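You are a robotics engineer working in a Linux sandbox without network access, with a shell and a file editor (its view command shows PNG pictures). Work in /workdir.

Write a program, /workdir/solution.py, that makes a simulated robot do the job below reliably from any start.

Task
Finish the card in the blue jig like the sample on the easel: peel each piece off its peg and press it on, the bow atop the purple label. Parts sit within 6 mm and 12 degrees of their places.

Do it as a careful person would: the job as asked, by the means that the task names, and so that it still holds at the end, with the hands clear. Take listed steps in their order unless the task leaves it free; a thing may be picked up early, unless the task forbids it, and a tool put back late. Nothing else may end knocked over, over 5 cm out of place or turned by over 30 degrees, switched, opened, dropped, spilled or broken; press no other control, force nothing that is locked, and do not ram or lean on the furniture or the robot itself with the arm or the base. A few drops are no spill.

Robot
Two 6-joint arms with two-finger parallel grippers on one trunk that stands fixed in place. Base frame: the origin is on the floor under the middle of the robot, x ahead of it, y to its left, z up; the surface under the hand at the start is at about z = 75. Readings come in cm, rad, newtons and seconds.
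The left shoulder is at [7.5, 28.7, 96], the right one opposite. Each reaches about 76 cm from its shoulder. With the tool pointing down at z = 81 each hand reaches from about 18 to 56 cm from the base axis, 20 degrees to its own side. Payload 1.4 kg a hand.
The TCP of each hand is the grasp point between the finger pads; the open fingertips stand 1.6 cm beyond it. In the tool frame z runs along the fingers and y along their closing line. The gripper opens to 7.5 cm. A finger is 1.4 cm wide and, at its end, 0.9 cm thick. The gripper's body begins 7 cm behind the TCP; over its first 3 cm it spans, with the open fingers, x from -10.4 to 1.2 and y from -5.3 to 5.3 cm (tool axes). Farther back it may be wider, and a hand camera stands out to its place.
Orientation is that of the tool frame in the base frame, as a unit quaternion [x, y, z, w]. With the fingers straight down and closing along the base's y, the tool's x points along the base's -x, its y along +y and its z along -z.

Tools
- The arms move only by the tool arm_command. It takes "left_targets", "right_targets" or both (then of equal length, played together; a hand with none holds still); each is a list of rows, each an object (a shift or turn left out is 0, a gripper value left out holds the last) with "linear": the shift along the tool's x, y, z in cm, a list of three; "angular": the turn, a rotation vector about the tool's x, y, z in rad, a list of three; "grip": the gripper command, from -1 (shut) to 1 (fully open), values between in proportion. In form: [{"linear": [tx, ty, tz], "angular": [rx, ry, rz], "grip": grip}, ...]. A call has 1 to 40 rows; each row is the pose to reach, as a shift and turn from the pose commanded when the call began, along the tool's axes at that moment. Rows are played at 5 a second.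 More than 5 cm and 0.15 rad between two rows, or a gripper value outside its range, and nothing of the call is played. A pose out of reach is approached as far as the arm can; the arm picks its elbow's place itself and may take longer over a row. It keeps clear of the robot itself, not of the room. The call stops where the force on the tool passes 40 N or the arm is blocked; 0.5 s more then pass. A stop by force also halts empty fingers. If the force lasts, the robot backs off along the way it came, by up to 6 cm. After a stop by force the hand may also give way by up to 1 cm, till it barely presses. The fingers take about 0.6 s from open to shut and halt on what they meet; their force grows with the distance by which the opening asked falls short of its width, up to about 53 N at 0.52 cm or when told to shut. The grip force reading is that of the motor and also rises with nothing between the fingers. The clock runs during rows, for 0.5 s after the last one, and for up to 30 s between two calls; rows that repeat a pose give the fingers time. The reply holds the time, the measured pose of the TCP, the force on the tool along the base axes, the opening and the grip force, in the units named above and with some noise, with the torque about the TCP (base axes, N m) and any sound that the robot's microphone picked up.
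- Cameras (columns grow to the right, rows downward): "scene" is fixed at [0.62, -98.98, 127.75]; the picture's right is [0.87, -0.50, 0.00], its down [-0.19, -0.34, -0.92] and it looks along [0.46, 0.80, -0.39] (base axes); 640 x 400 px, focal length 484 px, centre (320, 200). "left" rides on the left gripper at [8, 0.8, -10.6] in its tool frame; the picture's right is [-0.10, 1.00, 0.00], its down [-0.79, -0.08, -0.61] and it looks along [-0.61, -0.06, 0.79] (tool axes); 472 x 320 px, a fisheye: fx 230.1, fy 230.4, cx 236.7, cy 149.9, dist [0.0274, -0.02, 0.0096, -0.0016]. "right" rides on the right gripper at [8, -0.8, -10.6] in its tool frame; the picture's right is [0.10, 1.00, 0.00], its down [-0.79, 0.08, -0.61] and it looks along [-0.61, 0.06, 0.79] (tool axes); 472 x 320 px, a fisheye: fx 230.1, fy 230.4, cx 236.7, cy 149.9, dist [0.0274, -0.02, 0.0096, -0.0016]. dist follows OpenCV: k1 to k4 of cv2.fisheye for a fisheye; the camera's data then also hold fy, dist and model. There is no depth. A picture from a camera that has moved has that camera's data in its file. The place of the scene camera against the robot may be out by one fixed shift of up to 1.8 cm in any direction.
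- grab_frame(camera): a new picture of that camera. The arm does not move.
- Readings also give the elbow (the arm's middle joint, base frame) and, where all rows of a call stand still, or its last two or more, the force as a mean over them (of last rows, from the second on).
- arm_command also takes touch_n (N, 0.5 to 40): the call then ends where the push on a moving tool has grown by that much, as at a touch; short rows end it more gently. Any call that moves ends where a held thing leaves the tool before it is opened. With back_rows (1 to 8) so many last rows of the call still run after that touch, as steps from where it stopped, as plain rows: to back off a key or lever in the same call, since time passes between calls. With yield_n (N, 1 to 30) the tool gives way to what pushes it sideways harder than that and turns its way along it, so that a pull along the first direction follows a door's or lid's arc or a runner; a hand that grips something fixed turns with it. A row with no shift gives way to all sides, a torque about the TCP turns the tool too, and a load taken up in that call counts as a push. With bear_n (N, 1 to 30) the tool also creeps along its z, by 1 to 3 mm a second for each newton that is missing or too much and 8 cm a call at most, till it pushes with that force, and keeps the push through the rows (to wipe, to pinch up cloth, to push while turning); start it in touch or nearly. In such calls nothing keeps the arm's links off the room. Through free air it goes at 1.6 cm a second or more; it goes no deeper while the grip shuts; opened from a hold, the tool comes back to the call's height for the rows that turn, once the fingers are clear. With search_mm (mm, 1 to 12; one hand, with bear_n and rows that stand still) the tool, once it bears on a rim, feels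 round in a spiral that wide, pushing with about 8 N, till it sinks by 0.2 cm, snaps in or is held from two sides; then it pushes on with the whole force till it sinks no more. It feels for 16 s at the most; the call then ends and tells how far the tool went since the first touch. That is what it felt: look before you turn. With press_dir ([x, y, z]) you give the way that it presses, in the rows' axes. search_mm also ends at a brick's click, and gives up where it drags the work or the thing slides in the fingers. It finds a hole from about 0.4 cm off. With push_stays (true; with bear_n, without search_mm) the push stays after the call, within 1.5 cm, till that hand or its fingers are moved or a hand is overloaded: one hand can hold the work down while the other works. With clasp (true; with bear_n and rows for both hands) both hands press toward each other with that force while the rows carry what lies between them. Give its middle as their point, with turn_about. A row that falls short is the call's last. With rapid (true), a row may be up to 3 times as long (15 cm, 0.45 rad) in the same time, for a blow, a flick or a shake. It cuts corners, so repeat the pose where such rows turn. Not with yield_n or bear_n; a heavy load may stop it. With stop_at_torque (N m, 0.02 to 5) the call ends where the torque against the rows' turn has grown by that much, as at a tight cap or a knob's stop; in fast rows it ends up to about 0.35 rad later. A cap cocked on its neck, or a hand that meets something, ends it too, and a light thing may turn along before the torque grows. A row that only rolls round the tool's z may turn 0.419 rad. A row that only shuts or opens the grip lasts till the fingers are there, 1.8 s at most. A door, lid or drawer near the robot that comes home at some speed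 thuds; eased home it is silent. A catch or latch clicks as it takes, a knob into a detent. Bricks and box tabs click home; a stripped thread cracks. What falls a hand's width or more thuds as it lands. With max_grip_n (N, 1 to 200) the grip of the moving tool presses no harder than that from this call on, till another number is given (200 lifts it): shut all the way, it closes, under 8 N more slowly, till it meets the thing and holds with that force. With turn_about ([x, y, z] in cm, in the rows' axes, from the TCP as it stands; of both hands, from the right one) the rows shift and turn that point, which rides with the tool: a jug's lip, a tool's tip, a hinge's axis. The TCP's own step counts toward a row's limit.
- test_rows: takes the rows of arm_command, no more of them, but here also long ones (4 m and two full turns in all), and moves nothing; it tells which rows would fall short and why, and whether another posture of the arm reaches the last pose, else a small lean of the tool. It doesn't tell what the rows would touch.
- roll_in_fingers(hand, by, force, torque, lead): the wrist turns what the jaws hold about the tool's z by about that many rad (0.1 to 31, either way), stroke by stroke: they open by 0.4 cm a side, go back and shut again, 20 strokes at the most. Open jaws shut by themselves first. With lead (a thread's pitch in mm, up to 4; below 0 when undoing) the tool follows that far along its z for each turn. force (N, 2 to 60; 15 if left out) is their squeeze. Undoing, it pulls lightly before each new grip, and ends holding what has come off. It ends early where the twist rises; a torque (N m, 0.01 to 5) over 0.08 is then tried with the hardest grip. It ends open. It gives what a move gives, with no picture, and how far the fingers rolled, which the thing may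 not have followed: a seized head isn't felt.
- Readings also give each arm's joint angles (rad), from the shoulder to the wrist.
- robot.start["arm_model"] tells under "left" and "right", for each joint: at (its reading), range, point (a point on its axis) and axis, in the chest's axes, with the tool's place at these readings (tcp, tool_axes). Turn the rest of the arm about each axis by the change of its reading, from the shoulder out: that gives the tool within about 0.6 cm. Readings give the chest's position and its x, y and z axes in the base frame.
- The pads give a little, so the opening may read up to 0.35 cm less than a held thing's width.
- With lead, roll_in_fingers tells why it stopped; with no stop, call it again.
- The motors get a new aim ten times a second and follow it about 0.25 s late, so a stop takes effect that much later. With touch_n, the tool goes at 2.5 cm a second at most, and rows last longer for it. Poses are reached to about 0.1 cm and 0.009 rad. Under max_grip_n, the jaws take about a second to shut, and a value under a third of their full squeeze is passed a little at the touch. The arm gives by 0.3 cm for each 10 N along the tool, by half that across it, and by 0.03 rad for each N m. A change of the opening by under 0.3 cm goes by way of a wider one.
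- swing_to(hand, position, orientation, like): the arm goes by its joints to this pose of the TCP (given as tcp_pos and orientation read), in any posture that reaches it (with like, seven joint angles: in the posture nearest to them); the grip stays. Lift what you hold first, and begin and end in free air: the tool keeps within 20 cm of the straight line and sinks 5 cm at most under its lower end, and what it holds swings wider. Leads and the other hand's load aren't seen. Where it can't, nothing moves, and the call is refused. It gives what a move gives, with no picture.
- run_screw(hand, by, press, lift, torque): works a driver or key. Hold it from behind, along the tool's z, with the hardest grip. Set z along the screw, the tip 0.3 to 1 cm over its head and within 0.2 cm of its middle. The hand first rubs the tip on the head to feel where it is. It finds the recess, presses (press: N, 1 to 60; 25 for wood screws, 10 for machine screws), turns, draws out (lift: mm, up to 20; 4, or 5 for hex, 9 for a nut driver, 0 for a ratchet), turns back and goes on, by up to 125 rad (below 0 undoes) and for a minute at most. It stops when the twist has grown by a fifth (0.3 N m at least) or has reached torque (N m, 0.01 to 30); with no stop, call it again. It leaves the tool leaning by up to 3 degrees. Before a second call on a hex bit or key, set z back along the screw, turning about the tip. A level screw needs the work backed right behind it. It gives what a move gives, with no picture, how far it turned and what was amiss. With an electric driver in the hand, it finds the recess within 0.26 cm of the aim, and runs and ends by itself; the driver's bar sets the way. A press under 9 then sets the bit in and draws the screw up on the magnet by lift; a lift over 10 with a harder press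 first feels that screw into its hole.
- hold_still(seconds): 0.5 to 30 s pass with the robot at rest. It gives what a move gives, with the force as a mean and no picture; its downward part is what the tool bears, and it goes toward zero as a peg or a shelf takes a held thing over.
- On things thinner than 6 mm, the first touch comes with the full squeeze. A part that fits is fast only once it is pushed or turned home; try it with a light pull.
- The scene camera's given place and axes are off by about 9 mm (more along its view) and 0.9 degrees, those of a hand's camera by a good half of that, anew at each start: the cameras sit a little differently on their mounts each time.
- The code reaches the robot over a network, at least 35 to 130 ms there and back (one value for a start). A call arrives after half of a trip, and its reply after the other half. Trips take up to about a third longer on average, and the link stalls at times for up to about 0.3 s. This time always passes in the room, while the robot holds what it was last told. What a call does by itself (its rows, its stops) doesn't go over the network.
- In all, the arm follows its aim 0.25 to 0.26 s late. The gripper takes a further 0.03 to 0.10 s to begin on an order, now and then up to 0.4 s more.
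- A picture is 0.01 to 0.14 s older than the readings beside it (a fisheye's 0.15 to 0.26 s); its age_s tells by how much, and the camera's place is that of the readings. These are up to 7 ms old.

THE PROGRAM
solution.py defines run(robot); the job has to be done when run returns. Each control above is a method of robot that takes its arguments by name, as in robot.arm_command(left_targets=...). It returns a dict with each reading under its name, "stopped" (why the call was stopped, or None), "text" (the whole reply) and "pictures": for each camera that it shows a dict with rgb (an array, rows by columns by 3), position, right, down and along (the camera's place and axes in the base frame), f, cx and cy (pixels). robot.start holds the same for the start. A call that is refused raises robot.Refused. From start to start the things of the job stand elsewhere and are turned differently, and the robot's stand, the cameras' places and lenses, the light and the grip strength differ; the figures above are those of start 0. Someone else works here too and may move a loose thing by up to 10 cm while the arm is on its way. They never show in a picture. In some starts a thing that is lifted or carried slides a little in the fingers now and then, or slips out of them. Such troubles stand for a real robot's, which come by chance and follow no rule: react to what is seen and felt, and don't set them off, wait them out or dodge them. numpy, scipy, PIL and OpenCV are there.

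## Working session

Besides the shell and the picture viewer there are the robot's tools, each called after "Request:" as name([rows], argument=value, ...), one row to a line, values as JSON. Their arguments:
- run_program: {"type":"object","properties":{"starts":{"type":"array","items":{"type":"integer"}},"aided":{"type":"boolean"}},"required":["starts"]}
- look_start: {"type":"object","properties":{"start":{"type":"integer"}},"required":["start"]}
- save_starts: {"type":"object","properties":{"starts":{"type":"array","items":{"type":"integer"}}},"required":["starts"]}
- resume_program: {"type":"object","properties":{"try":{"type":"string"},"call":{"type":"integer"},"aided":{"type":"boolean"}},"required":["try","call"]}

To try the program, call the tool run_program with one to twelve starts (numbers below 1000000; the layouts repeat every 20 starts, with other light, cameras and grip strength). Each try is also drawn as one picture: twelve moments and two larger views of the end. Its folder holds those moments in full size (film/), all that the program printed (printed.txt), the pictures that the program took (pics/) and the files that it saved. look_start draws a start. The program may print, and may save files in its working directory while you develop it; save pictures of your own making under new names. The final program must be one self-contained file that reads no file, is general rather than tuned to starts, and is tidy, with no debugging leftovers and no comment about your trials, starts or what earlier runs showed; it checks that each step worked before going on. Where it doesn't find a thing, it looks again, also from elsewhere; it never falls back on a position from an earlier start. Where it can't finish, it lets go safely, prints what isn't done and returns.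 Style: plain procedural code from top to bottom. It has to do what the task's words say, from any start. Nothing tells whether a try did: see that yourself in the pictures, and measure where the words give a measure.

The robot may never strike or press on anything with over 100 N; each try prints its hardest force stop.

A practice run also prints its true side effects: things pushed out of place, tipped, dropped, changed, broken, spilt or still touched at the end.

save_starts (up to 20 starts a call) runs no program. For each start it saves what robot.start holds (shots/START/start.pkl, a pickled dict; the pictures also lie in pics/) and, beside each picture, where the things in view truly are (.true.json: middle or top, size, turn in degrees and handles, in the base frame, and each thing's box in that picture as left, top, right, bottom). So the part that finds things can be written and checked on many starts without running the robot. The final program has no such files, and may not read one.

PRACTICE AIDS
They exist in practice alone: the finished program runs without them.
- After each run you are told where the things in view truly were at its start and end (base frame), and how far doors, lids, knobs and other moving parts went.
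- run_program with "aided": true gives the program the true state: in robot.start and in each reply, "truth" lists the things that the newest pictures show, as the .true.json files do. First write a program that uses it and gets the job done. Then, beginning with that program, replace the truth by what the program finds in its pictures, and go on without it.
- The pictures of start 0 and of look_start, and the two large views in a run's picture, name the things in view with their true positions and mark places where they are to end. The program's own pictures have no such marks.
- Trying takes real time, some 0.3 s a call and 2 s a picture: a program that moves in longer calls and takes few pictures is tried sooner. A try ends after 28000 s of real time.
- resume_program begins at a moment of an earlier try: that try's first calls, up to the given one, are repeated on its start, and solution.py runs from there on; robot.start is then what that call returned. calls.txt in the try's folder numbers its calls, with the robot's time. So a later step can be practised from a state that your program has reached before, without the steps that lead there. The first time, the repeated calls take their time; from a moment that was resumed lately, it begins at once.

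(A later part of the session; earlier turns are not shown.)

Request:
run_program(starts=[17,9,19,0], aided=true)

```text
start 17: the program ran to its end; ended at 882 s after 473 calls; force stops 0; side effects: none; picture: runs/029_start17/film.png
truly, at the start (base frame, cm): moon sticker middle [38.8, -12.0, 75.2], turned 23.0 degrees; round label sticker middle [17.4, -16.8, 75.6], turned -122.0 degrees; pumpkin sticker middle [24.3, 2.5, 75.6], turned -121.0 degrees; bat sticker middle [38.0, -3.4, 75.2], turned 40.0 degrees; banner sticker middle [36.0, -24.4, 75.2], turned -93.0 degrees; ribbon bow middle [16.1, -5.8, 75.4], turned 131.0 degrees; bare black card middle [26.5, 11.0, 75.7], turned -90.0 degrees; glue stick cap middle [45.0, 9.5, 82.8], turned 90.0 degrees; glue stick middle [45.0, 9.5, 79.0], turned 90.0 degrees; sample easel middle [24.9, 25.8, 82.5], turned -86.0 degrees; punch lever middle [52.8, -8.5, 80.4], turned to -0.0 degrees (shut 0.0, open 17.0); tablet middle [56.5, -37.4, 75.8], turned 90.0 degrees; circle punch middle [53.0, -8.5, 77.3], turned 90.0 degrees; purple card strip middle [57.0, 0.5, 75.0], turned 93.0 degrees; burnisher middle [63.0, -22.1, 75.2], turned 90.0 degrees
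truly, at the end (base frame, cm): moon sticker middle [29.8, 11.0, 76.0], turned -100.0 degrees; round label sticker middle [17.4, -16.8, 75.6], turned -122.0 degrees; pumpkin sticker middle [23.3, 13.7, 76.0], turned -91.0 degrees; bat sticker middle [24.6, 9.0, 76.0], turned -90.0 degrees; banner sticker middle [21.6, 8.9, 76.0], turned -90.0 degrees; ribbon bow middle [16.1, -5.8, 75.4], turned 131.0 degrees; sample easel middle [24.9, 25.8, 82.5], turned -86.0 degrees; tablet middle [56.5, -37.4, 75.8], turned 90.0 degrees; glue stick cap middle [45.0, 9.5, 82.8], turned 90.0 degrees; tablet power key middle [53.0, -23.7, 75.8], slid to -0.0 (shut 0.0, open 0.2); bare black card middle [26.5, 11.0, 75.7], turned -90.0 degrees; glue stick middle [45.0, 9.5, 79.0], turned 90.0 degrees; press crank middle [71.0, 30.9, 88.2], turned to 0.0 degrees (shut 0.0, open 1440.0); punch lever middle [52.8, -8.5, 80.4], turned to -0.0 degrees (shut 0.0, open 17.0); bare acrylic block middle [59.9, -57.1, 75.9], turned 130.0 degrees; circle punch middle [53.0, -8.5, 77.3], turned 90.0 degrees
truly, parts that move: punch lever turns from 0 (shut) to 17 (open) degrees: -0 at the start, -0 to -0 on the way, -0 at the end; steel roller turns from -10 (shut) to 1100 (open) degrees: 0 at the start, 0 to 0 on the way, 0 at the end; press crank turns from 0 (shut) to 1440 (open) degrees: 0 at the start, 0 to 0 on the way, 0 at the end; tablet power key slides from 0 (shut) to 2 (open) mm: -0 at the start, -0 to -0 on the way, -0 at the end
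Not done: label, bow

start 9: the program ran to its end; ended at 862 s after 423 calls; force stops 0; side effects: none; picture: runs/029_start9/film.png
truly, at the start (base frame, cm): moon sticker middle [35.5, -3.3, 77.8], turned -90.0 degrees; round label sticker middle [42.2, -2.5, 75.2], turned -149.0 degrees; pumpkin sticker middle [43.5, -24.3, 75.2], turned -137.0 degrees; bat sticker middle [24.7, -20.6, 75.8], turned 133.0 degrees; banner sticker middle [24.2, -15.3, 75.8], turned -4.0 degrees; ribbon bow middle [42.7, -11.0, 75.4], turned 38.0 degrees; bare black card middle [31.5, 11.0, 75.7], turned -90.0 degrees; glue stick cap middle [50.0, 9.5, 82.8], turned 90.0 degrees; glue stick middle [50.0, 9.5, 79.0], turned 90.0 degrees; sample easel middle [42.6, 28.1, 82.5], turned -106.0 degrees; punch lever middle [57.8, -8.5, 80.4], turned to -0.0 degrees (shut 0.0, open 17.0); circle punch middle [58.0, -8.5, 77.3], turned 90.0 degrees; purple card strip middle [62.0, 0.5, 75.0], turned 93.0 degrees
truly, at the end (base frame, cm): moon sticker middle [34.6, 10.8, 76.0], turned -128.0 degrees; round label sticker middle [49.8, 1.5, 75.2], turned -147.0 degrees; pumpkin sticker middle [28.4, 13.7, 76.0], turned -90.0 degrees; bat sticker middle [29.5, 9.1, 76.0], turned -90.0 degrees; banner sticker middle [26.6, 9.0, 76.0], turned -90.0 degrees; ribbon bow middle [42.7, -11.0, 75.4], turned 38.0 degrees; sample easel middle [42.6, 28.1, 82.5], turned -106.0 degrees; bare black card middle [31.5, 11.0, 75.7], turned -90.0 degrees; glue stick cap middle [50.0, 9.5, 82.8], turned 90.0 degrees; tablet middle [61.5, -37.4, 75.8], turned 90.0 degrees; glue stick middle [50.0, 9.5, 79.0], turned 90.0 degrees; punch lever middle [57.8, -8.5, 80.4], turned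 to -0.0 degrees (shut 0.0, open 17.0); circle punch middle [58.0, -8.5, 77.3], turned 90.0 degrees; bare acrylic block middle [64.9, -57.1, 75.9], turned 130.0 degrees
truly, parts that move: punch lever turns from 0 (shut) to 17 (open) degrees: -0 at the start, -0 to -0 on the way, -0 at the end; press crank turns from 0 (shut) to 1440 (open) degrees: 0 at the start, 0 to 0 on the way, 0 at the end; steel roller turns from -10 (shut) to 1100 (open) degrees: 0 at the start, 0 to 0 on the way, 0 at the end; tablet power key slides from 0 (shut) to 2 (open) mm: -0 at the start, -0 to -0 on the way, -0 at the end
Not done: label, bow

start 19: the program ran to its end; ended at 1081 s after 595 calls; force stops 0; side effects: none; picture: runs/029_start19/film.png
truly, at the start (base frame, cm): moon sticker middle [23.6, 5.7, 76.0], turned 154.0 degrees; round label sticker middle [17.2, -23.2, 75.2], turned -118.0 degrees; pumpkin sticker middle [39.7, -16.6, 75.2], turned -171.0 degrees; bat sticker middle [17.0, -11.9, 75.6], turned -177.0 degrees; banner sticker middle [34.8, -10.7, 75.7], turned -99.0 degrees; ribbon bow middle [35.2, 3.6, 76.0], turned -62.0 degrees; glue stick cap middle [45.0, 9.5, 82.8], turned 90.0 degrees; bare black card middle [26.5, 11.0, 75.7], turned -90.0 degrees; glue stick middle [45.0, 9.5, 79.0], turned 90.0 degrees; sample easel middle [36.8, 26.8, 82.5], turned -94.0 degrees; punch lever middle [52.8, -8.5, 80.4], turned to -0.0 degrees (shut 0.0, open 17.0); circle punch middle [53.0, -8.5, 77.3], turned 90.0 degrees; purple card strip middle [57.0, 0.5, 75.0], turned 93.0 degrees; craft button middle [66.5, -2.5, 75.1], turned 90.0 degrees; tablet middle [56.5, -37.4, 75.8], turned 90.0 degrees; burnisher middle [63.0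, -22.1, 75.2], turned 90.0 degrees
truly, at the end (base frame, cm): moon sticker middle [29.7, 10.8, 76.0], turned 174.0 degrees; round label sticker middle [17.2, -23.2, 75.2], turned -118.0 degrees; pumpkin sticker middle [23.5, 13.6, 76.0], turned -89.0 degrees; bat sticker middle [17.0, -11.9, 75.6], turned -177.0 degrees; banner sticker middle [21.7, 8.9, 76.0], turned -90.0 degrees; ribbon bow middle [35.2, 3.6, 76.0], turned -62.0 degrees; sample easel middle [36.8, 26.8, 82.5], turned -94.0 degrees; tablet middle [56.5, -37.4, 75.8], turned 90.0 degrees; glue stick cap middle [45.0, 9.5, 82.8], turned 90.0 degrees; bare black card middle [26.5, 11.0, 75.7], turned -90.0 degrees; glue stick middle [45.0, 9.5, 79.0], turned 90.0 degrees; press crank middle [71.0, 30.9, 88.2], turned to 0.0 degrees (shut 0.0, open 1440.0); punch lever middle [52.8, -8.5, 80.4], turned to -0.0 degrees (shut 0.0, open 17.0); bare acrylic block middle [59.9, -57.1, 75.9], turned 130.0 degrees; circle punch middle [53.0, -8.5, 77.3], turned 90.0 degrees; burnisher middle [63.0, -22.1, 75.2], turned 90.0 degrees
truly, parts that move: punch lever turns from 0 (shut) to 17 (open) degrees: -0 at the start, -0 to -0 on the way, -0 at the end; steel roller turns from -10 (shut) to 1100 (open) degrees: 0 at the start, 0 to 0 on the way, 0 at the end; press crank turns from 0 (shut) to 1440 (open) degrees: 0 at the start, 0 to 0 on the way, 0 at the end; tablet power key slides from 0 (shut) to 2 (open) mm: -0 at the start, -0 to -0 on the way, -0 at the end
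Not done: bat, label, bow

start 0: the program ran to its end; ended at 803 s after 442 calls; force stops 0; side effects: none; picture: runs/029_start0/film.png
truly, at the start (base frame, cm): moon sticker middle [34.2, -12.7, 75.8], turned -134.0 degrees; round label sticker middle [37.0, 6.2, 75.2], turned -177.0 degrees; pumpkin sticker middle [23.4, -18.6, 75.2], turned -50.0 degrees; bat sticker middle [25.8, -5.7, 75.8], turned 173.0 degrees; banner sticker middle [28.9, 10.4, 76.0], turned -11.0 degrees; ribbon bow middle [40.5, -3.1, 75.4], turned 134.0 degrees; bare black card middle [26.5, 16.0, 75.7], turned -90.0 degrees; glue stick cap middle [45.0, 14.5, 82.8], turned 90.0 degrees; punch lever middle [52.8, -3.5, 80.4], turned to -0.0 degrees (shut 0.0, open 17.0); circle punch middle [53.0, -3.5, 77.3], turned 90.0 degrees; glue stick middle [45.0, 14.5, 79.0], turned 90.0 degrees; sample easel middle [39.2, 34.0, 82.5], turned -76.0 degrees; tablet middle [56.5, -32.4, 75.8], turned 90.0 degrees; purple card strip middle [57.0, 5.5, 75.0], turned 93.0 degrees; burnisher middle [63.0, -17.1, 75.2], turned 90.0 degrees; button dish middle [65.5, -6.0, 76.2], turned 90.0 degrees
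truly, at the end (base frame, cm): moon sticker middle [29.9, 15.7, 76.0], turned 9.0 degrees; round label sticker middle [29.5, 15.4, 76.4], turned -89.0 degrees; pumpkin sticker middle [23.3, 18.7, 76.0], turned -90.0 degrees; bat sticker middle [24.6, 14.0, 76.0], turned -90.0 degrees; banner sticker middle [21.7, 13.9, 76.0], turned -90.0 degrees; ribbon bow middle [30.2, 15.5, 77.0], turned -91.0 degrees; sample easel middle [39.2, 34.0, 82.5], turned -76.0 degrees; glue stick cap middle [45.0, 14.5, 82.8], turned 90.0 degrees; bare black card middle [26.5, 16.0, 75.7], turned -90.0 degrees; glue stick middle [45.0, 14.5, 79.0], turned 90.0 degrees; tablet middle [56.5, -32.4, 75.8], turned 90.0 degrees; bare acrylic block middle [59.9, -52.1, 75.9], turned 130.0 degrees; press crank middle [71.0, 35.9, 88.2], turned to 0.0 degrees (shut 0.0, open 1440.0); burnisher middle [63.0, -17.1, 75.2], turned 90.0 degrees; punch lever middle [52.8, -3.5, 80.4], turned to -0.0 degrees (shut 0.0, open 17.0); embossing press middle [71.0, 26.0, 83.4], turned 90.0 degrees
truly, parts that move: punch lever turns from 0 (shut) to 17 (open) degrees: -0 at the start, -0 to -0 on the way, -0 at the end; press crank turns from 0 (shut) to 1440 (open) degrees: 0 at the start, 0 to 0 on the way, 0 at the end; steel roller turns from -10 (shut) to 1100 (open) degrees: 0 at the start, 0 to 0 on the way, 0 at the end; tablet power key slides from 0 (shut) to 2 (open) mm: -0 at the start, -0 to -0 on the way, -0 at the end
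All six pieces are pressed on in their places.
```

```bash
cd /workdir && for s in 17 9 19; do echo == $s; grep -E '^[A-Z]|found' runs/029_start$s/log.txt | cut -c1-150; done
```

```text
== 17
STATION (26.43 11.13 74.60 y-90 t0) [533, 462, 456, 493, 475, 435]
EASEL (-14.75 -1.75 0.00 y3 t0) true(-14.8 -1.6 7.5 y4 t0)
SEARCH ['bat', 'banner', 'pumpkin', 'moon', 'label', 'bow']
  found bat (14.36 11.48 0.40 y129 t0) true(14.4 11.5 0.2 y130 t0)
  found banner (7.51 -3.77 0.70 y3 t45) true(35.4 9.5 0.2 y-3 t0)
  found pumpkin (8.48 -2.27 0.69 y-31 t16) true(8.5 -2.2 0.6 y-31 t14)
  found moon (22.96 12.31 0.40 y-0 t0) true(23.0 12.3 0.2 y113 t0)
  found label (27.73 -9.29 0.54 y-31 t13) true(27.8 -9.1 0.6 y-32 t12)
  found bow (25.25 -9.59 0.63 y-102 t22) true(16.8 -10.4 0.4 y-139 t0)
MEASURE bat try 1 True (14.37 11.46 0.40 y130 t0) true(14.4 11.5 0.2 y130 t0) miss 18.20 130 #36
GRASP bat ready True right cost 0.6 final 1 fall 0.00 w 4.8/6.1 lean 0 (14.45 11.53 0.00 y40 t0)
PICK bat ok #52
PUT bat ok (1.80 -1.85 1.26 y-0 t0) #64
MEASURE bat try 2 True (1.94 -1.81 1.20 y-0 t0) true(2.0 -1.9 1.0 y0 t0) miss 0.13 0 #72
PRESS bat True #82
SEARCH ['banner']
  found banner (35.20 9.45 0.40 y-3 t0) true(35.4 9.5 0.2 y-3 t0)
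  found pumpkin (8.50 -2.20 0.81 y-31 t13) true(8.5 -2.2 0.6 y-31 t14)
  found moon (22.96 12.31 0.40 y-0 t0) true(23.0 12.3 0.2 y113 t0)
  found label (27.73 -9.29 0.54 y-31 t13) true(27.8 -9.1 0.6 y-32 t12)
  found bow (25.23 -9.63 0.52 y-102 t26) true(16.8 -10.4 0.4 y-139 t0)
MEASURE banner try 1 True (35.39 9.49 0.40 y-3 t0) true(35.4 9.5 0.2 y-3 t0) miss 36.30 3 #91
GRASP banner ready True right cost 0.6 final 1 fall 0.00 w 5.0/6.3 lean 0 (35.39 9.49 0.00 y-93 t0)
PICK banner ok #108
PUT banner ok (2.02 -4.80 1.34 y-0 t0) #117
MEASURE banner try 2 True (2.08 -4.88 1.20 y-0 t0) true(2.1 -4.9 1.0 y0 t0) miss 0.06 0 #125
PRESS banner True #135
MEASURE pumpkin try 1 True (8.52 -2.21 0.84 y-31 t13) true(8.5 -2.2 0.6 y-31 t14) miss 11.22 33 #141
GRASP pumpkin ready True right cost 9.6 final 0 fall 0.05 w 5.7/7.0 lean 9 (8.21 -2.19 0.47 y-16 t11)
PICK pumpkin ok #158
PUT pumpkin ok (17.96 -0.03 1.12 y-0 t0) #169
MEASURE pumpkin try 2 True (18.13 -0.04 1.00 y-2 t0) true(18.2 0.0 0.8 y-2 t0) miss 21.02 2 #177
GRASP pumpkin ready True left cost 2.4 final 1 fall 0.00 w 5.7/7.0 lean 0 (18.13 -0.08 0.60 y-168 t0)
PICK pumpkin ok #193
PUT pumpkin ok (-2.65 -3.20 1.20 y-0 t0) #202
MEASURE pumpkin try 3 True (-2.68 -3.22 1.20 y-0 t0) true(-2.7 -3.2 1.0 y-1 t0) miss 0.06 0 #210
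PRESS pumpkin True #220
MEASURE moon try 1 True (22.97 12.30 0.40 y-0 t0) true(23.0 12.3 0.2 y113 t0) miss 24.58 0 #226
GRASP moon ready True right cost 1.0 final 1 fall 0.00 w 5.9/7.2 lean 0 (22.97 12.30 0.00 y30 t0)
PICK moon ok #243
PUT moon ok (0.08 3.17 1.30 y-120 t1) #252
MEASURE moon try 2 True (-0.02 3.34 1.20 y0 t0) true(-0.0 3.3 1.0 y-10 t0) miss 0.24 0 #260
PRESS moon True #270
MEASURE label try 1 True (27.78 -9.24 0.66 y-31 t11) true(27.8 -9.1 0.6 y-32 t12) miss 29.82 34 #281
GRASP label ready True None
MEASURE bow try 1 False (16.79 -10.33 0.28 y-142 t0) true(16.8 -10.4 0.4 y-139 t0)  #287
MEASURE label try 2 True (27.79 -9.23 0.65 y-31 t11) true(27.8 -9.1 0.6 y-32 t12) miss 29.82 34 #296
GRASP label ready True left cost 13.2 final 0 fall 0.00 w 3.6/4.9 lean -19 (27.78 -9.58 0.51 y-92 t20)
PICK label FAILED #303
MEASURE label try 3 True (27.77 -9.24 0.66 y-31 t11) true(27.8 -9.1 0.6 y-32 t12) miss 29.81 34 #310
GRASP label ready True right cost 12.8 final 0 fall 0.00 w 3.6/4.9 lean -29 (27.76 -9.55 0.72 y-92 t30)
PICK label FAILED #322
MEASURE label try 4 True (27.78 -9.23 0.64 y-31 t11) true(27.8 -9.1 0.6 y-32 t12) miss 29.82 34 #331
GRASP label ready True right cost 16.0 final 0 fall 0.00 w 3.6/4.9 lean -29 (27.77 -9.54 0.72 y-92 t30)
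PICK label FAILED #342
MEASURE label try 5 True (27.79 -9.25 0.60 y-31 t12) true(27.8 -9.1 0.6 y-32 t12) miss 29.84 34 #351
GRASP label ready True left cost 17.5 final 0 fall 0.30 w 3.6/4.9 lean -19 (27.78 -9.59 0.22 y-92 t20)
PICK label FAILED #358
MEASURE label try 6 True (27.77 -9.24 0.59 y-31 t11) true(27.8 -9.1 0.6 y-32 t12) miss 29.82 34 #365
GRASP label ready True left cost 20.4 final 0 fall 0.19 w 3.6/4.3 lean -19 (27.76 -9.59 0.26 y-92 t20)
PICK label FAILED #372
MEASURE label try 7 True (27.77 -9.24 0.61 y-33 t11) true(27.8 -9.1 0.6 y-32 t12) miss 29.81 35 #379
GRASP label ready True None
MEASURE label try 8 True (27.78 -9.23 0.62 y-29 t12) true(27.8 -9.1 0.6 y-32 t12) miss 29.82 32 #388
GRASP label ready True right cost 16.2 final 0 fall 0.33 w 3.6/4.9 lean -19 (27.79 -9.57 0.22 y-90 t20)
PICK label FAILED #394
MEASURE label try 9 True (27.78 -9.25 0.60 y-32 t11) true(27.8 -9.1 0.6 y-32 t12) miss 29.82 34 #404
GRASP label ready True left cost 23.5 final 0 fall 0.20 w 3.6/4.3 lean -19 (27.77 -9.59 0.26 y-92 t20)
PICK label FAILED #411
MEASURE label try 10 True (27.77 -9.24 0.61 y-34 t11) true(27.8 -9.1 0.6 y-32 t12) miss 29.81 36 #418
GRASP label ready True None
MEASURE label try 11 True (27.79 -9.23 0.63 y-31 t11) true(27.8 -9.1 0.6 y-32 t12) miss 29.82 34 #427
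GRASP label ready True None
MEASURE label try 12 True (27.78 -9.23 0.66 y-31 t12) true(27.8 -9.1 0.6 y-32 t12) miss 29.82 34 #436
GRASP label ready True right cost 22.2 final 0 fall 0.01 w 3.6/4.9 lean -29 (27.77 -9.54 0.73 y-92 t30)
PICK label FAILED #448
CHECK bat True (1.93 -1.86 1.20 y-0 t0) true(2.0 -1.9 1.0 y0 t0)
CHECK banner True (2.06 -4.91 1.20 y-0 t0) true(2.1 -4.9 1.0 y0 t0)
CHECK pumpkin True (-2.69 -3.19 1.20 y0 t0) true(-2.7 -3.2 1.0 y-1 t0)
CHECK moon True (-0.03 3.33 1.20 y0 t0) true(-0.0 3.3 1.0 y-10 t0)
CHECK label False (27.79 -9.17 0.67 y-31 t12) true(27.8 -9.1 0.6 y-32 t12)
CHECK bow False (16.79 -10.33 0.28 y-142 t0) true(16.8 -10.4 0.4 y-139 t0)
CHECK bat True (1.92 -1.86 1.20 y-0 t0) true(2.0 -1.9 1.0 y0 t0)
CHECK banner True (2.05 -4.91 1.20 y-0 t0) true(2.1 -4.9 1.0 y0 t0)
CHECK pumpkin True (-2.69 -3.19 1.20 y0 t0) true(-2.7 -3.2 1.0 y-1 t0)
CHECK moon True (-0.03 3.33 1.20 y0 t0) true(-0.0 3.3 1.0 y-10 t0)
CHECK label False (27.79 -9.17 0.67 y-31 t12) true(27.8 -9.1 0.6 y-32 t12)
CHECK bow False (16.79 -10.33 0.28 y-142 t0) true(16.8 -10.4 0.4 y-139 t0)
CHECK bat True (1.93 -1.86 1.20 y-0 t0) true(2.0 -1.9 1.0 y0 t0)
CHECK banner True (2.07 -4.91 1.20 y0 t0) true(2.1 -4.9 1.0 y0 t0)
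CHECK pumpkin True (-2.69 -3.18 1.20 y0 t0) true(-2.7 -3.2 1.0 y-1 t0)
CHECK moon True (-0.04 3.33 1.20 y0 t0) true(-0.0 3.3 1.0 y-10 t0)
CHECK label False (27.79 -9.17 0.67 y-31 t12) true(27.8 -9.1 0.6 y-32 t12)
CHECK bow False (16.79 -10.33 0.28 y-142 t0) true(16.8 -10.4 0.4 y-139 t0)
CHECK bat True (1.93 -1.86 1.20 y-0 t0) true(2.0 -1.9 1.0 y0 t0)
CHECK banner True (2.06 -4.91 1.20 y-0 t0) true(2.1 -4.9 1.0 y0 t0)
CHECK pumpkin True (-2.70 -3.19 1.20 y0 t0) true(-2.7 -3.2 1.0 y-1 t0)
CHECK moon True (-0.03 3.32 1.20 y0 t0) true(-0.0 3.3 1.0 y-10 t0)
CHECK label False (27.79 -9.17 0.67 y-31 t12) true(27.8 -9.1 0.6 y-32 t12)
CHECK bow False (16.79 -10.33 0.28 y-142 t0) true(16.8 -10.4 0.4 y-139 t0)
END calls 473 t 882.1 real 760
== 9
STATION (31.51 11.38 74.43 y-90 t0) [478, 577, 422, 424, 531, 556]
EASEL (-17.00 11.00 0.00 y-17 t0) true(-17.1 11.1 7.5 y-16 t0)
SEARCH ['bat', 'banner', 'pumpkin', 'moon', 'label', 'bow']
  found bat (32.01 -6.92 0.66 y-136 t7) true(31.6 -6.8 0.8 y-137 t0)
  found banner (26.55 -7.35 0.67 y89 t4) true(26.3 -7.3 0.8 y86 t0)
  found pumpkin (35.28 12.00 0.40 y-45 t0) true(35.3 12.0 0.2 y-47 t0)
  found moon (15.65 5.10 0.75 y-1 t16) true(14.3 4.0 2.8 y0 t0)
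  found label (13.46 10.66 0.40 y-60 t0) true(13.5 10.7 0.2 y-59 t0)
  found bow (21.89 11.07 0.28 y125 t0) true(22.0 11.2 0.4 y128 t0)
MEASURE bat try 1 True (31.61 -6.81 1.00 y-137 t0) true(31.6 -6.8 0.8 y-137 t0) miss 29.97 137 #29
GRASP bat ready True right cost 2.7 final 1 fall 0.00 w 4.6/5.9 lean 0 (31.48 -6.77 0.60 y-61 t0)
PICK bat ok #44
PUT bat ok (1.99 -1.88 1.15 y-0 t0) #54
MEASURE bat try 2 True (1.89 -1.96 1.20 y0 t0) true(1.9 -2.0 1.0 y0 t0) miss 0.17 0 #63
PRESS bat True #77
MEASURE banner try 1 True (26.29 -7.27 1.00 y86 t0) true(26.3 -7.3 0.8 y86 t0) miss 24.37 86 #83
GRASP banner ready True right cost 0.5 final 1 fall 0.00 w 5.0/6.3 lean 0 (26.29 -7.27 0.60 y-4 t0)
PICK banner ok #100
PUT banner ok (2.12 -4.76 1.23 y0 t0) #109
MEASURE banner try 2 True (2.04 -4.84 1.20 y0 t0) true(2.1 -4.9 1.0 y0 t0) miss 0.01 0 #117
PRESS banner True #127
MEASURE pumpkin try 1 True (35.26 11.99 0.40 y-47 t0) true(35.3 12.0 0.2 y-47 t0) miss 40.84 47 #133
GRASP pumpkin ready True right cost 2.8 final 1 fall 0.00 w 5.8/7.1 lean 9 (35.12 12.16 0.11 y-47 t10)
PICK pumpkin ok #150
PUT pumpkin ok (-2.67 -2.93 1.30 y-0 t1) #161
MEASURE pumpkin try 2 True (-2.76 -2.63 1.20 y-1 t0) true(-2.7 -2.7 1.0 y-1 t0) miss 0.54 1 #170
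GRASP pumpkin ready True left cost 0.2 final 1 fall 0.00 w 5.8/7.1 lean 0 (-2.76 -2.61 0.80 y179 t0)
PICK pumpkin ok #186
PUT pumpkin ok (-2.63 -3.06 1.20 y0 t0) #196
MEASURE pumpkin try 3 True (-2.70 -3.17 1.20 y0 t0) true(-2.7 -3.2 1.0 y0 t0) miss 0.04 0 #205
PRESS pumpkin True #215
MEASURE moon try 1 True (14.93 0.88 2.10 y-0 t21) true(14.9 1.0 1.9 y-17 t21) miss 14.98 21 #224
GRASP moon ready True left cost 1.8 final 1 fall 0.15 w 5.9/7.2 lean 0 (14.89 1.02 1.73 y-120 t15)
PICK moon ok #243
PUT moon ok (0.05 3.18 1.26 y-20 t0) #252
MEASURE moon try 2 True (0.20 3.13 1.20 y0 t0) true(0.2 3.1 1.0 y-38 t0) miss 0.07 0 #263
PRESS moon True #274
SEARCH ['label']
  found label (9.41 18.18 0.40 y-62 t0) true(9.5 18.3 0.2 y-57 t0)
  found bow (21.88 11.08 0.28 y127 t0) true(22.0 11.2 0.4 y128 t0)
MEASURE label try 1 True (9.41 18.28 0.40 y-58 t0) true(9.5 18.3 0.2 y-57 t0) miss 17.79 58 #299
GRASP label ready True None
MEASURE label try 2 True (9.58 18.29 0.40 y-58 t0) true(9.5 18.3 0.2 y-57 t0) miss 17.88 58 #308
GRASP label ready True None
MEASURE label try 3 True (9.58 18.29 0.40 y-58 t0) true(9.5 18.3 0.2 y-57 t0) miss 17.88 58 #317
GRASP label ready True None
MEASURE label try 4 True (9.55 18.30 0.40 y-56 t0) true(9.5 18.3 0.2 y-57 t0) miss 17.87 56 #326
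GRASP label ready True None
MEASURE label try 5 True (9.57 18.28 0.40 y-56 t0) true(9.5 18.3 0.2 y-57 t0) miss 17.87 56 #335
GRASP label ready True None
MEASURE label try 6 True (9.57 18.30 0.40 y-56 t0) true(9.5 18.3 0.2 y-57 t0) miss 17.88 56 #344
GRASP label ready True None
MEASURE label try 7 True (9.59 18.28 0.40 y-56 t0) true(9.5 18.3 0.2 y-57 t0) miss 17.88 56 #353
GRASP label ready True None
MEASURE label try 8 True (9.55 18.28 0.40 y-56 t0) true(9.5 18.3 0.2 y-57 t0) miss 17.85 56 #362
GRASP label ready True None
MEASURE label try 9 True (9.60 18.28 0.40 y-58 t0) true(9.5 18.3 0.2 y-57 t0) miss 17.88 58 #371
GRASP label ready True None
MEASURE label try 10 True (9.55 18.31 0.40 y-56 t0) true(9.5 18.3 0.2 y-57 t0) miss 17.88 56 #380
GRASP label ready True None
MEASURE label try 11 True (9.58 18.26 0.40 y-56 t0) true(9.5 18.3 0.2 y-57 t0) miss 17.85 56 #389
GRASP label ready True None
MEASURE label try 12 True (9.57 18.27 0.40 y-58 t0) true(9.5 18.3 0.2 y-57 t0) miss 17.86 58 #398
GRASP label ready True None
CHECK bat True (1.85 -1.94 1.20 y0 t0) true(1.9 -2.0 1.0 y0 t0)
CHECK banner True (1.98 -4.86 1.20 y0 t0) true(2.0 -4.9 1.0 y0 t0)
CHECK pumpkin True (-2.74 -3.10 1.20 y0 t0) true(-2.7 -3.1 1.0 y0 t0)
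CHECK moon True (0.22 3.16 1.20 y0 t0) true(0.2 3.1 1.0 y-38 t0)
CHECK label False (9.57 18.27 0.40 y-58 t0) true(9.5 18.3 0.2 y-57 t0)
CHECK bow False (21.92 11.13 0.28 y128 t0) true(22.0 11.2 0.4 y128 t0)
CHECK bat True (1.85 -1.96 1.20 y0 t0) true(1.9 -2.0 1.0 y0 t0)
CHECK banner True (1.98 -4.89 1.20 y0 t0) true(2.0 -4.9 1.0 y0 t0)
CHECK pumpkin True (-2.75 -3.13 1.20 y0 t0) true(-2.7 -3.1 1.0 y0 t0)
CHECK moon True (0.23 3.14 1.20 y0 t0) true(0.2 3.1 1.0 y-38 t0)
CHECK label False (9.57 18.27 0.40 y-58 t0) true(9.5 18.3 0.2 y-57 t0)
CHECK bow False (21.92 11.13 0.28 y128 t0) true(22.0 11.2 0.4 y128 t0)
CHECK bat True (1.85 -1.97 1.20 y0 t0) true(1.9 -2.0 1.0 y0 t0)
CHECK banner True (1.95 -4.88 1.20 y0 t0) true(2.0 -4.9 1.0 y0 t0)
CHECK pumpkin True (-2.76 -3.14 1.20 y0 t0) true(-2.7 -3.1 1.0 y0 t0)
CHECK moon True (0.24 3.13 1.20 y0 t0) true(0.2 3.1 1.0 y-38 t0)
CHECK label False (9.57 18.27 0.40 y-58 t0) true(9.5 18.3 0.2 y-57 t0)
CHECK bow False (21.92 11.13 0.28 y128 t0) true(22.0 11.2 0.4 y128 t0)
CHECK bat True (1.85 -1.95 1.20 y0 t0) true(1.9 -2.0 1.0 y0 t0)
CHECK banner True (1.96 -4.85 1.20 y1 t0) true(2.0 -4.9 1.0 y0 t0)
CHECK pumpkin True (-2.75 -3.12 1.20 y0 t0) true(-2.7 -3.1 1.0 y0 t0)
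CHECK moon True (0.24 3.14 1.20 y0 t0) true(0.2 3.1 1.0 y-38 t0)
CHECK label False (9.57 18.27 0.40 y-58 t0) true(9.5 18.3 0.2 y-57 t0)
CHECK bow False (21.92 11.13 0.28 y128 t0) true(22.0 11.2 0.4 y128 t0)
END calls 423 t 861.9 real 744
== 19
STATION (26.65 11.16 74.65 y-90 t0) [393, 478, 380, 441, 469, 485]
EASEL (-15.75 10.25 0.00 y-5 t0) true(-15.8 10.3 7.5 y-4 t0)
SEARCH ['bat', 'banner', 'pumpkin', 'moon', 'label', 'bow']
  found bat (22.81 -9.64 0.54 y-87 t8) true(22.9 -9.5 0.6 y-87 t9)
  found banner (21.73 8.28 0.66 y-9 t22) true(21.7 8.3 0.7 y-9 t25)
  found pumpkin (27.58 13.20 0.40 y-81 t0) true(27.6 13.2 0.2 y-81 t0)
  found moon (5.01 -3.19 0.75 y0 t1) true(5.3 -2.9 1.0 y-116 t1)
  found label (34.13 -9.30 0.40 y-28 t0) true(34.2 -9.3 0.2 y-28 t0)
  found bow (7.13 8.65 0.75 y23 t25) true(7.4 8.7 1.0 y28 t31)
MEASURE moon try 1 True (5.23 -2.92 1.20 y0 t0) true(5.3 -2.9 1.0 y-116 t1) miss 7.94 0 #32
GRASP moon ready True left cost 0.0 final 1 fall 0.00 w 5.9/7.2 lean 0 (5.23 -2.92 0.80 y-150 t0)
PICK moon ok #48
PUT moon ok (0.16 3.19 1.19 y20 t0) #57
MEASURE moon try 2 True (0.26 3.17 1.20 y0 t0) true(0.3 3.2 1.0 y-96 t0) miss 0.10 0 #65
PRESS moon True #75
MEASURE bat try 1 True (22.92 -9.55 0.59 y-87 t9) true(22.9 -9.5 0.6 y-87 t9) miss 22.25 87 #84
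GRASP bat ready True left cost 10.3 final 0 fall 0.15 w 2.8/4.1 lean -19 (22.95 -9.91 0.29 y-86 t20)
PICK bat FAILED #90
MEASURE bat try 2 True (22.90 -9.54 0.47 y-88 t12) true(22.9 -9.5 0.6 y-87 t9) miss 22.23 88 #96
GRASP bat ready True left cost 13.3 final 0 fall 0.34 w 2.8/4.1 lean -10 (22.90 -9.68 0.11 y-87 t10)
PICK bat FAILED #102
MEASURE bat try 3 True (22.92 -9.54 0.45 y-87 t8) true(22.9 -9.5 0.6 y-87 t9) miss 22.25 87 #108
GRASP bat ready True left cost 14.5 final 0 fall 0.05 w 2.8/4.1 lean -9 (22.93 -9.70 0.17 y-87 t10)
PICK bat FAILED #114
MEASURE bat try 4 True (22.91 -9.55 0.66 y-87 t9) true(22.9 -9.5 0.6 y-87 t9) miss 22.24 88 #124
GRASP bat ready True left cost 19.7 final 0 fall 0.20 w 2.8/4.1 lean -19 (22.93 -9.91 0.32 y-86 t20)
PICK bat FAILED #131
MEASURE bat try 5 True (22.92 -9.56 0.53 y-87 t9) true(22.9 -9.5 0.6 y-87 t9) miss 22.25 88 #137
GRASP bat ready True left cost 22.2 final 0 fall 0.13 w 2.8/4.1 lean -19 (22.95 -9.92 0.26 y-87 t20)
PICK bat FAILED #143
MEASURE bat try 6 True (22.92 -9.53 0.45 y-87 t10) true(22.9 -9.5 0.6 y-87 t9) miss 22.25 88 #149
GRASP bat ready True left cost 25.1 final 0 fall 0.01 w 2.8/4.1 lean -19 (22.94 -9.89 0.30 y-87 t20)
PICK bat FAILED #155
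MEASURE bat try 7 True (22.93 -9.56 0.56 y-87 t9) true(22.9 -9.5 0.6 y-87 t9) miss 22.26 87 #161
GRASP bat ready True left cost 28.3 final 0 fall 0.11 w 2.8/4.1 lean -19 (22.95 -9.92 0.31 y-86 t20)
PICK bat FAILED #167
MEASURE bat try 8 True (22.91 -9.54 0.54 y-88 t12) true(22.9 -9.5 0.6 y-87 t9) miss 22.24 88 #173
GRASP bat ready True left cost 32.3 final 0 fall 0.00 w 2.8/4.1 lean -19 (22.92 -9.89 0.47 y-85 t21)
PICK bat FAILED #179
MEASURE bat try 9 True (22.92 -9.55 0.62 y-87 t8) true(22.9 -9.5 0.6 y-87 t9) miss 22.25 88 #185
GRASP bat ready True left cost 34.4 final 0 fall 0.13 w 2.8/4.1 lean -19 (22.94 -9.92 0.33 y-86 t20)
PICK bat FAILED #191
MEASURE bat try 10 True (22.93 -9.56 0.55 y-87 t8) true(22.9 -9.5 0.6 y-87 t9) miss 22.26 87 #197
GRASP bat ready True left cost 37.1 final 0 fall 0.06 w 2.8/4.1 lean -19 (22.95 -9.93 0.34 y-86 t20)
PICK bat FAILED #203
MEASURE bat try 11 True (22.92 -9.56 0.51 y-87 t9) true(22.9 -9.5 0.6 y-87 t9) miss 22.26 88 #209
GRASP bat ready True left cost 40.1 final 0 fall 0.05 w 2.8/4.1 lean -19 (22.95 -9.92 0.31 y-87 t20)
PICK bat FAILED #215
MEASURE bat try 12 True (22.91 -9.54 0.46 y-87 t10) true(22.9 -9.5 0.6 y-87 t9) miss 22.24 88 #221
GRASP bat ready True left cost 43.3 final 0 fall 0.00 w 2.8/4.1 lean -19 (22.94 -9.89 0.33 y-86 t20)
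PICK bat FAILED #227
MEASURE banner try 1 True (21.74 8.36 0.80 y-9 t27) true(21.7 8.3 0.7 y-9 t25) miss 23.71 29 #233
GRASP banner ready True right cost 7.3 final 0 fall 0.17 w 5.0/6.3 lean 9 (21.76 8.40 0.57 y-98 t11)
PICK banner ok #249
PUT banner ok (35.12 11.97 0.46 y-60 t0) #258
MEASURE banner try 2 True (34.65 11.69 0.40 y-61 t0) true(34.7 11.7 0.2 y-61 t0) miss 36.57 61 #266
GRASP banner ready True right cost 1.2 final 1 fall 0.00 w 5.0/6.3 lean 0 (34.65 11.69 0.00 y-151 t0)
PICK banner ok #280
PUT banner ok (1.97 -4.63 1.19 y-0 t0) #289
MEASURE banner try 3 True (1.71 -5.00 1.20 y0 t0) true(1.8 -5.0 1.0 y0 t0) miss 0.37 0 #297
GRASP banner ready True left cost 0.2 final 1 fall 0.00 w 5.0/6.3 lean 0 (1.71 -5.00 0.80 y-90 t0)
PICK banner FAILED #304
SEARCH ['label']
  found bat (22.91 -9.54 0.46 y-87 t10) true(22.9 -9.5 0.6 y-87 t9)
  found banner (1.71 -5.00 1.20 y0 t0) true(1.8 -5.0 1.0 y0 t0)
  found pumpkin (27.63 13.21 0.40 y-81 t0) true(27.6 13.2 0.2 y-81 t0)
  found label (34.15 -9.29 0.40 y-28 t0) true(34.2 -9.3 0.2 y-28 t0)
  found bow (7.23 8.63 0.85 y27 t29) true(7.4 8.7 1.0 y28 t31)
MEASURE banner try 4 True (1.70 -5.00 1.20 y-0 t0) true(1.8 -5.0 1.0 y0 t0) miss 0.37 0 #314
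GRASP banner ready True right cost 0.8 final 1 fall 0.00 w 5.0/6.3 lean 0 (1.70 -5.00 0.80 y-90 t0)
PICK banner ok #329
PUT banner ok (1.72 -4.84 1.20 y-0 t1) #338
MEASURE banner try 5 True (2.08 -4.82 1.20 y0 t0) true(2.1 -4.8 1.0 y0 t0) miss 0.04 0 #346
PRESS banner True #356
SEARCH ['label']
  found bat (22.91 -9.54 0.46 y-87 t10) true(22.9 -9.5 0.6 y-87 t9)
  found pumpkin (27.63 13.21 0.40 y-81 t0) true(27.6 13.2 0.2 y-81 t0)
  found label (34.10 -9.31 0.40 y-28 t0) true(34.2 -9.3 0.2 y-28 t0)
  found bow (7.23 8.63 0.85 y27 t29) true(7.4 8.7 1.0 y28 t31)
MEASURE pumpkin try 1 True (27.66 13.21 0.40 y-81 t0) true(27.6 13.2 0.2 y-81 t0) miss 34.46 81 #380
GRASP pumpkin ready True right cost 3.7 final 1 fall 0.40 w 3.8/5.1 lean 0 (26.28 12.98 0.00 y-171 t0)
PICK pumpkin ok #397
PUT pumpkin ok (-2.69 -3.15 1.32 y0 t0) #406
MEASURE pumpkin try 2 True (-2.60 -2.95 1.20 y1 t0) true(-2.6 -3.0 1.0 y1 t0) miss 0.22 1 #414
PRESS pumpkin True #425
MEASURE label try 1 True (34.15 -9.31 0.40 y-28 t0) true(34.2 -9.3 0.2 y-28 t0) miss 35.76 28 #431
GRASP label ready True right cost 9.0 final 0 fall 0.00 w 3.6/4.9 lean -19 (34.17 -9.73 0.22 y-88 t20)
PICK label FAILED #437
MEASURE label try 2 True (34.15 -9.30 0.40 y-28 t0) true(34.2 -9.3 0.2 y-28 t0) miss 35.76 28 #444
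GRASP label ready True right cost 12.1 final 0 fall 0.00 w 3.6/4.9 lean -19 (34.16 -9.72 0.22 y-88 t20)
PICK label FAILED #450
MEASURE label try 3 True (34.15 -9.30 0.40 y-28 t0) true(34.2 -9.3 0.2 y-28 t0) miss 35.76 28 #456
GRASP label ready True right cost 15.1 final 0 fall 0.00 w 3.6/4.9 lean -19 (34.17 -9.72 0.22 y-88 t20)
PICK label FAILED #462
MEASURE label try 4 True (34.15 -9.30 0.40 y-28 t0) true(34.2 -9.3 0.2 y-28 t0) miss 35.76 28 #468
GRASP label ready True right cost 18.2 final 0 fall 0.00 w 3.6/4.9 lean -19 (34.17 -9.72 0.22 y-88 t20)
PICK label FAILED #474
MEASURE label try 5 True (34.15 -9.31 0.40 y-28 t0) true(34.2 -9.3 0.2 y-28 t0) miss 35.76 28 #480
GRASP label ready True right cost 21.2 final 0 fall 0.00 w 3.6/4.9 lean -19 (34.17 -9.73 0.22 y-88 t20)
PICK label FAILED #486
MEASURE label try 6 True (34.15 -9.30 0.40 y-28 t0) true(34.2 -9.3 0.2 y-28 t0) miss 35.76 28 #492
GRASP label ready True right cost 24.2 final 0 fall 0.00 w 3.6/4.9 lean -19 (34.17 -9.72 0.22 y-88 t20)
PICK label FAILED #498
MEASURE label try 7 True (34.14 -9.31 0.40 y-28 t0) true(34.2 -9.3 0.2 y-28 t0) miss 35.76 28 #504
GRASP label ready True right cost 27.2 final 0 fall 0.00 w 3.6/4.9 lean -19 (34.16 -9.73 0.22 y-88 t20)
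PICK label FAILED #510
MEASURE label try 8 True (34.15 -9.31 0.40 y-28 t0) true(34.2 -9.3 0.2 y-28 t0) miss 35.76 28 #516
GRASP label ready True right cost 30.2 final 0 fall 0.00 w 3.6/4.9 lean -19 (34.16 -9.73 0.22 y-88 t20)
PICK label FAILED #522
MEASURE label try 9 True (34.15 -9.31 0.40 y-28 t0) true(34.2 -9.3 0.2 y-28 t0) miss 35.76 28 #528
GRASP label ready True right cost 33.2 final 0 fall 0.00 w 3.6/4.9 lean -19 (34.16 -9.73 0.22 y-88 t20)
PICK label FAILED #534
MEASURE label try 10 True (34.16 -9.30 0.40 y-28 t0) true(34.2 -9.3 0.2 y-28 t0) miss 35.76 28 #540
GRASP label ready True right cost 36.1 final 0 fall 0.00 w 3.6/4.9 lean -19 (34.17 -9.72 0.22 y-88 t20)
PICK label FAILED #546
MEASURE label try 11 True (34.16 -9.31 0.40 y-28 t0) true(34.2 -9.3 0.2 y-28 t0) miss 35.77 28 #552
GRASP label ready True right cost 39.2 final 0 fall 0.00 w 3.6/4.9 lean -19 (34.17 -9.73 0.22 y-88 t20)
PICK label FAILED #558
MEASURE label try 12 True (34.15 -9.31 0.40 y-28 t0) true(34.2 -9.3 0.2 y-28 t0) miss 35.76 28 #564
GRASP label ready True right cost 42.2 final 0 fall 0.00 w 3.6/4.9 lean -19 (34.17 -9.73 0.22 y-88 t20)
PICK label FAILED #570
CHECK bat False (23.03 -9.59 0.63 y-86 t10) true(22.9 -9.5 0.6 y-87 t9)
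CHECK banner True (2.05 -4.80 1.20 y0 t0) true(2.1 -4.8 1.0 y0 t0)
CHECK pumpkin True (-2.59 -2.94 1.20 y1 t0) true(-2.6 -3.0 1.0 y1 t0)
CHECK moon True (0.20 3.16 1.20 y0 t0) true(0.2 3.2 1.0 y-96 t0)
CHECK label False (34.15 -9.31 0.40 y-28 t0) true(34.2 -9.3 0.2 y-28 t0)
CHECK bow False (7.22 8.63 0.79 y26 t27) true(7.4 8.7 1.0 y28 t31)
CHECK bat False (23.03 -9.59 0.63 y-86 t10) true(22.9 -9.5 0.6 y-87 t9)
CHECK banner True (2.06 -4.80 1.20 y0 t0) true(2.1 -4.8 1.0 y0 t0)
CHECK pumpkin True (-2.60 -2.94 1.20 y1 t0) true(-2.6 -3.0 1.0 y1 t0)
CHECK moon True (0.20 3.16 1.20 y0 t0) true(0.2 3.2 1.0 y-96 t0)
CHECK label False (34.15 -9.31 0.40 y-28 t0) true(34.2 -9.3 0.2 y-28 t0)
CHECK bow False (7.22 8.63 0.79 y26 t27) true(7.4 8.7 1.0 y28 t31)
CHECK bat False (23.03 -9.59 0.63 y-86 t10) true(22.9 -9.5 0.6 y-87 t9)
CHECK banner True (2.06 -4.81 1.20 y1 t0) true(2.1 -4.8 1.0 y0 t0)
CHECK pumpkin True (-2.59 -2.94 1.20 y1 t0) true(-2.6 -3.0 1.0 y1 t0)
CHECK moon True (0.20 3.16 1.20 y-0 t0) true(0.2 3.2 1.0 y-96 t0)
CHECK label False (34.15 -9.31 0.40 y-28 t0) true(34.2 -9.3 0.2 y-28 t0)
CHECK bow False (7.22 8.63 0.79 y26 t27) true(7.4 8.7 1.0 y28 t31)
CHECK bat False (23.03 -9.59 0.63 y-86 t10) true(22.9 -9.5 0.6 y-87 t9)
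CHECK banner True (2.06 -4.81 1.20 y0 t0) true(2.1 -4.8 1.0 y0 t0)
CHECK pumpkin True (-2.60 -2.94 1.20 y1 t0) true(-2.6 -3.0 1.0 y1 t0)
CHECK moon True (0.20 3.16 1.20 y0 t0) true(0.2 3.2 1.0 y-96 t0)
CHECK label False (34.15 -9.31 0.40 y-28 t0) true(34.2 -9.3 0.2 y-28 t0)
CHECK bow False (7.22 8.63 0.79 y26 t27) true(7.4 8.7 1.0 y28 t31)
END calls 595 t 1080.6 real 917
```

```bash
cd /workdir && awk '/^MEASURE bat try 1 /,/^MEASURE bat try 2/' runs/029_start19/log.txt | cut -c1-330 | head -10; echo;  awk '/^MEASURE label try 1 /,/^MEASURE label try 2/' runs/029_start19/log.txt | cut -c1-330 | head -10; echo; awk '/^MEASURE label try 2 /,/^MEASURE label try 4/' runs/029_start17/log.txt | cut -c1-330 | grep -v look | head -26
```

```text
MEASURE bat try 1 True (22.92 -9.55 0.59 y-87 t9) true(22.9 -9.5 0.6 y-87 t9) miss 22.25 87 #84
GRASP bat ready True left cost 10.3 final 0 fall 0.15 w 2.8/4.1 lean -19 (22.95 -9.91 0.29 y-86 t20)
    #85 l n6 [5.44 0.2  1.57] -> (22.95 -9.15 3.45 y-87 t20) F [ 3 -5  0] gap 7.48 0.1  
    #86 l n2 [] max_g=200 -> (22.91 -9.18 3.46 y-86 t20) F [ 0 -1  0] gap 4.06 0.1  
   look #88 l agree 129/94 (22.95 -9.18 3.30 y-85 t21) rest [ 0.11  0.28  0.91  0.01 -0.06 -0.3 ]
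   fit bat (22.94 -9.06 0.66 y-87 t9) [0.51] [0.67]
  hover None (22.92 -9.55 0.59 y-87 t9) true(22.9 -9.5 0.6 y-87 t9)
    #89 l n7 [ 1.04  0.13 -3.02] -> (22.83 -9.14 6.43 y-85 t21) F [-1  0 -2] gap 4.06 0.1  
    #90 l n2 [] max_g=200 -> (22.81 -9.05 6.56 y-85 t21) F [ 2 -4 -1] gap 7.48 0.1  
PICK bat FAILED #90

MEASURE label try 1 True (34.15 -9.31 0.40 y-28 t0) true(34.2 -9.3 0.2 y-28 t0) miss 35.76 28 #431
GRASP label ready True right cost 9.0 final 0 fall 0.00 w 3.6/4.9 lean -19 (34.17 -9.73 0.22 y-88 t20)
    #432 r n15 [5.71 0.75 0.75] -> (33.97 -9.24 3.51 y-88 t20) F [ 2  0 -2] gap 7.48 0.0  
    #433 r n2 [] max_g=200 -> (34.05 -9.31 3.55 y-88 t20) F [ 2  1 -2] gap 4.88 0.0  
   look #435 r agree 87/66 (34.02 -9.20 3.43 y-88 t20) rest [ 0.02 -0.23  0.01  0.18  0.05 -0.12]
   fit label (34.15 -9.31 0.40 y-28 t0) [0.61] [0.51]
  hover None (34.15 -9.31 0.40 y-28 t0) true(34.2 -9.3 0.2 y-28 t0)
    #436 r n7 [ 0.51 -0.11 -3.16] -> (33.91 -8.58 6.64 y-88 t20) F [ 1  1 -3] gap 4.88 0.1  
    #437 r n2 [] max_g=200 -> (34.00 -8.48 6.66 y-88 t20) F [ 0 -1 -1] gap 7.48 0.1  
PICK label FAILED #437

MEASURE label try 2 True (27.79 -9.23 0.65 y-31 t11) true(27.8 -9.1 0.6 y-32 t12) miss 29.82 34 #296
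GRASP label ready True left cost 13.2 final 0 fall 0.00 w 3.6/4.9 lean -19 (27.78 -9.58 0.51 y-92 t20)
    #297 r n17 [ 15.45 -28.27 -14.89] -> (49.13 6.14 22.54 y-90 t0) F [-3  1 -2] gap 7.51 0.0  
    #298 l n27 [ 12.42 -54.76  19.1 ] -> (27.87 -8.57 3.51 y-92 t20) F [ 4 -7 -4] gap 7.48 0.0  
    #299 l n2 [] max_g=200 -> (27.94 -8.54 3.62 y-92 t20) F [-2  3  1] gap 4.9 0.0  
   fit label (27.79 -9.23 0.65 y-31 t11) [0.41] [0.41]
  hover None (27.79 -9.23 0.65 y-31 t11) true(27.8 -9.1 0.6 y-32 t12)
    #302 l n7 [ 0.16 -1.77 -2.95] -> (29.60 -7.38 6.17 y-94 t18) F [ 1 -1 -1] gap 4.9 0.0  
    #303 l n2 [] max_g=200 -> (29.64 -7.36 6.34 y-94 t18) F [-1  2  1] gap 7.47 0.2  
PICK label FAILED #303
    #304 l n17 [-3.63  6.69  1.9 ] -> (24.00 -4.52 2.46 y-45 t30) F [ 4 -4 -3] gap 7.47 0.1  
    #307 l n26 [-24.61  29.59 -38.99] -> (-26.63 5.42 22.42 y-90 t1) F [-4  0 -2] gap 7.47 0.1  
    #308 r n15 [12.35 15.6  20.12] -> (30.94 -5.33 2.71 y-135 t30) F [ 0 -1  1] gap 7.51 0.0  
MEASURE label try 3 True (27.77 -9.24 0.66 y-31 t11) true(27.8 -9.1 0.6 y-32 t12) miss 29.81 34 #310
GRASP label ready True right cost 12.8 final 0 fall 0.00 w 3.6/4.9 lean -29 (27.76 -9.55 0.72 y-92 t30)
    #311 r n13 [ 5.18 -0.51  2.27] -> (27.51 -8.29 3.91 y-92 t30) F [ 4  0 -3] gap 7.51 0.0  
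    #312 r n2 [] max_g=200 -> (27.51 -8.21 3.96 y-92 t30) F [ 0 -1  0] gap 4.89 0.1  
   fit label (27.80 -9.16 0.68 y-31 t11) [1.] [0.89]
    #315 r n5 [-0.16 -0.4   1.76] -> (27.82 -9.12 2.29 y-92 t30) F [-2 -1  1] gap 4.89 0.1  
   fit label (27.78 -9.17 0.67 y-31 t11) [1.] [0.84]
    #318 r n3 [-0.15 -0.07  0.89] -> (27.83 -9.30 1.50 y-92 t30) F [-1  0  2] gap 4.89 0.1  
    #319 r n2 [0.07 0.04 0.12] -> (27.75 -9.48 1.37 y-92 t30) F [-2 -1  0] gap 4.89 0.1  
  hover (27.77 -9.48 0.73 y-92 t30) (27.78 -9.17 0.67 y-31 t11) true(27.8 -9.1 0.6 y-32 t12)
    #320 r n5 [-0.39 -0.02  0.63] -> (27.84 -9.65 1.12 y-92 t31) F [ 4  0 14] gap 4.88 0.1  
  touch 0.39
    #321 r n7 [ 0.66  0.18 -3.36] -> (27.75 -8.35 3.81 y-92 t30) F [ 1  1 -3] gap 4.9 0.1  
```

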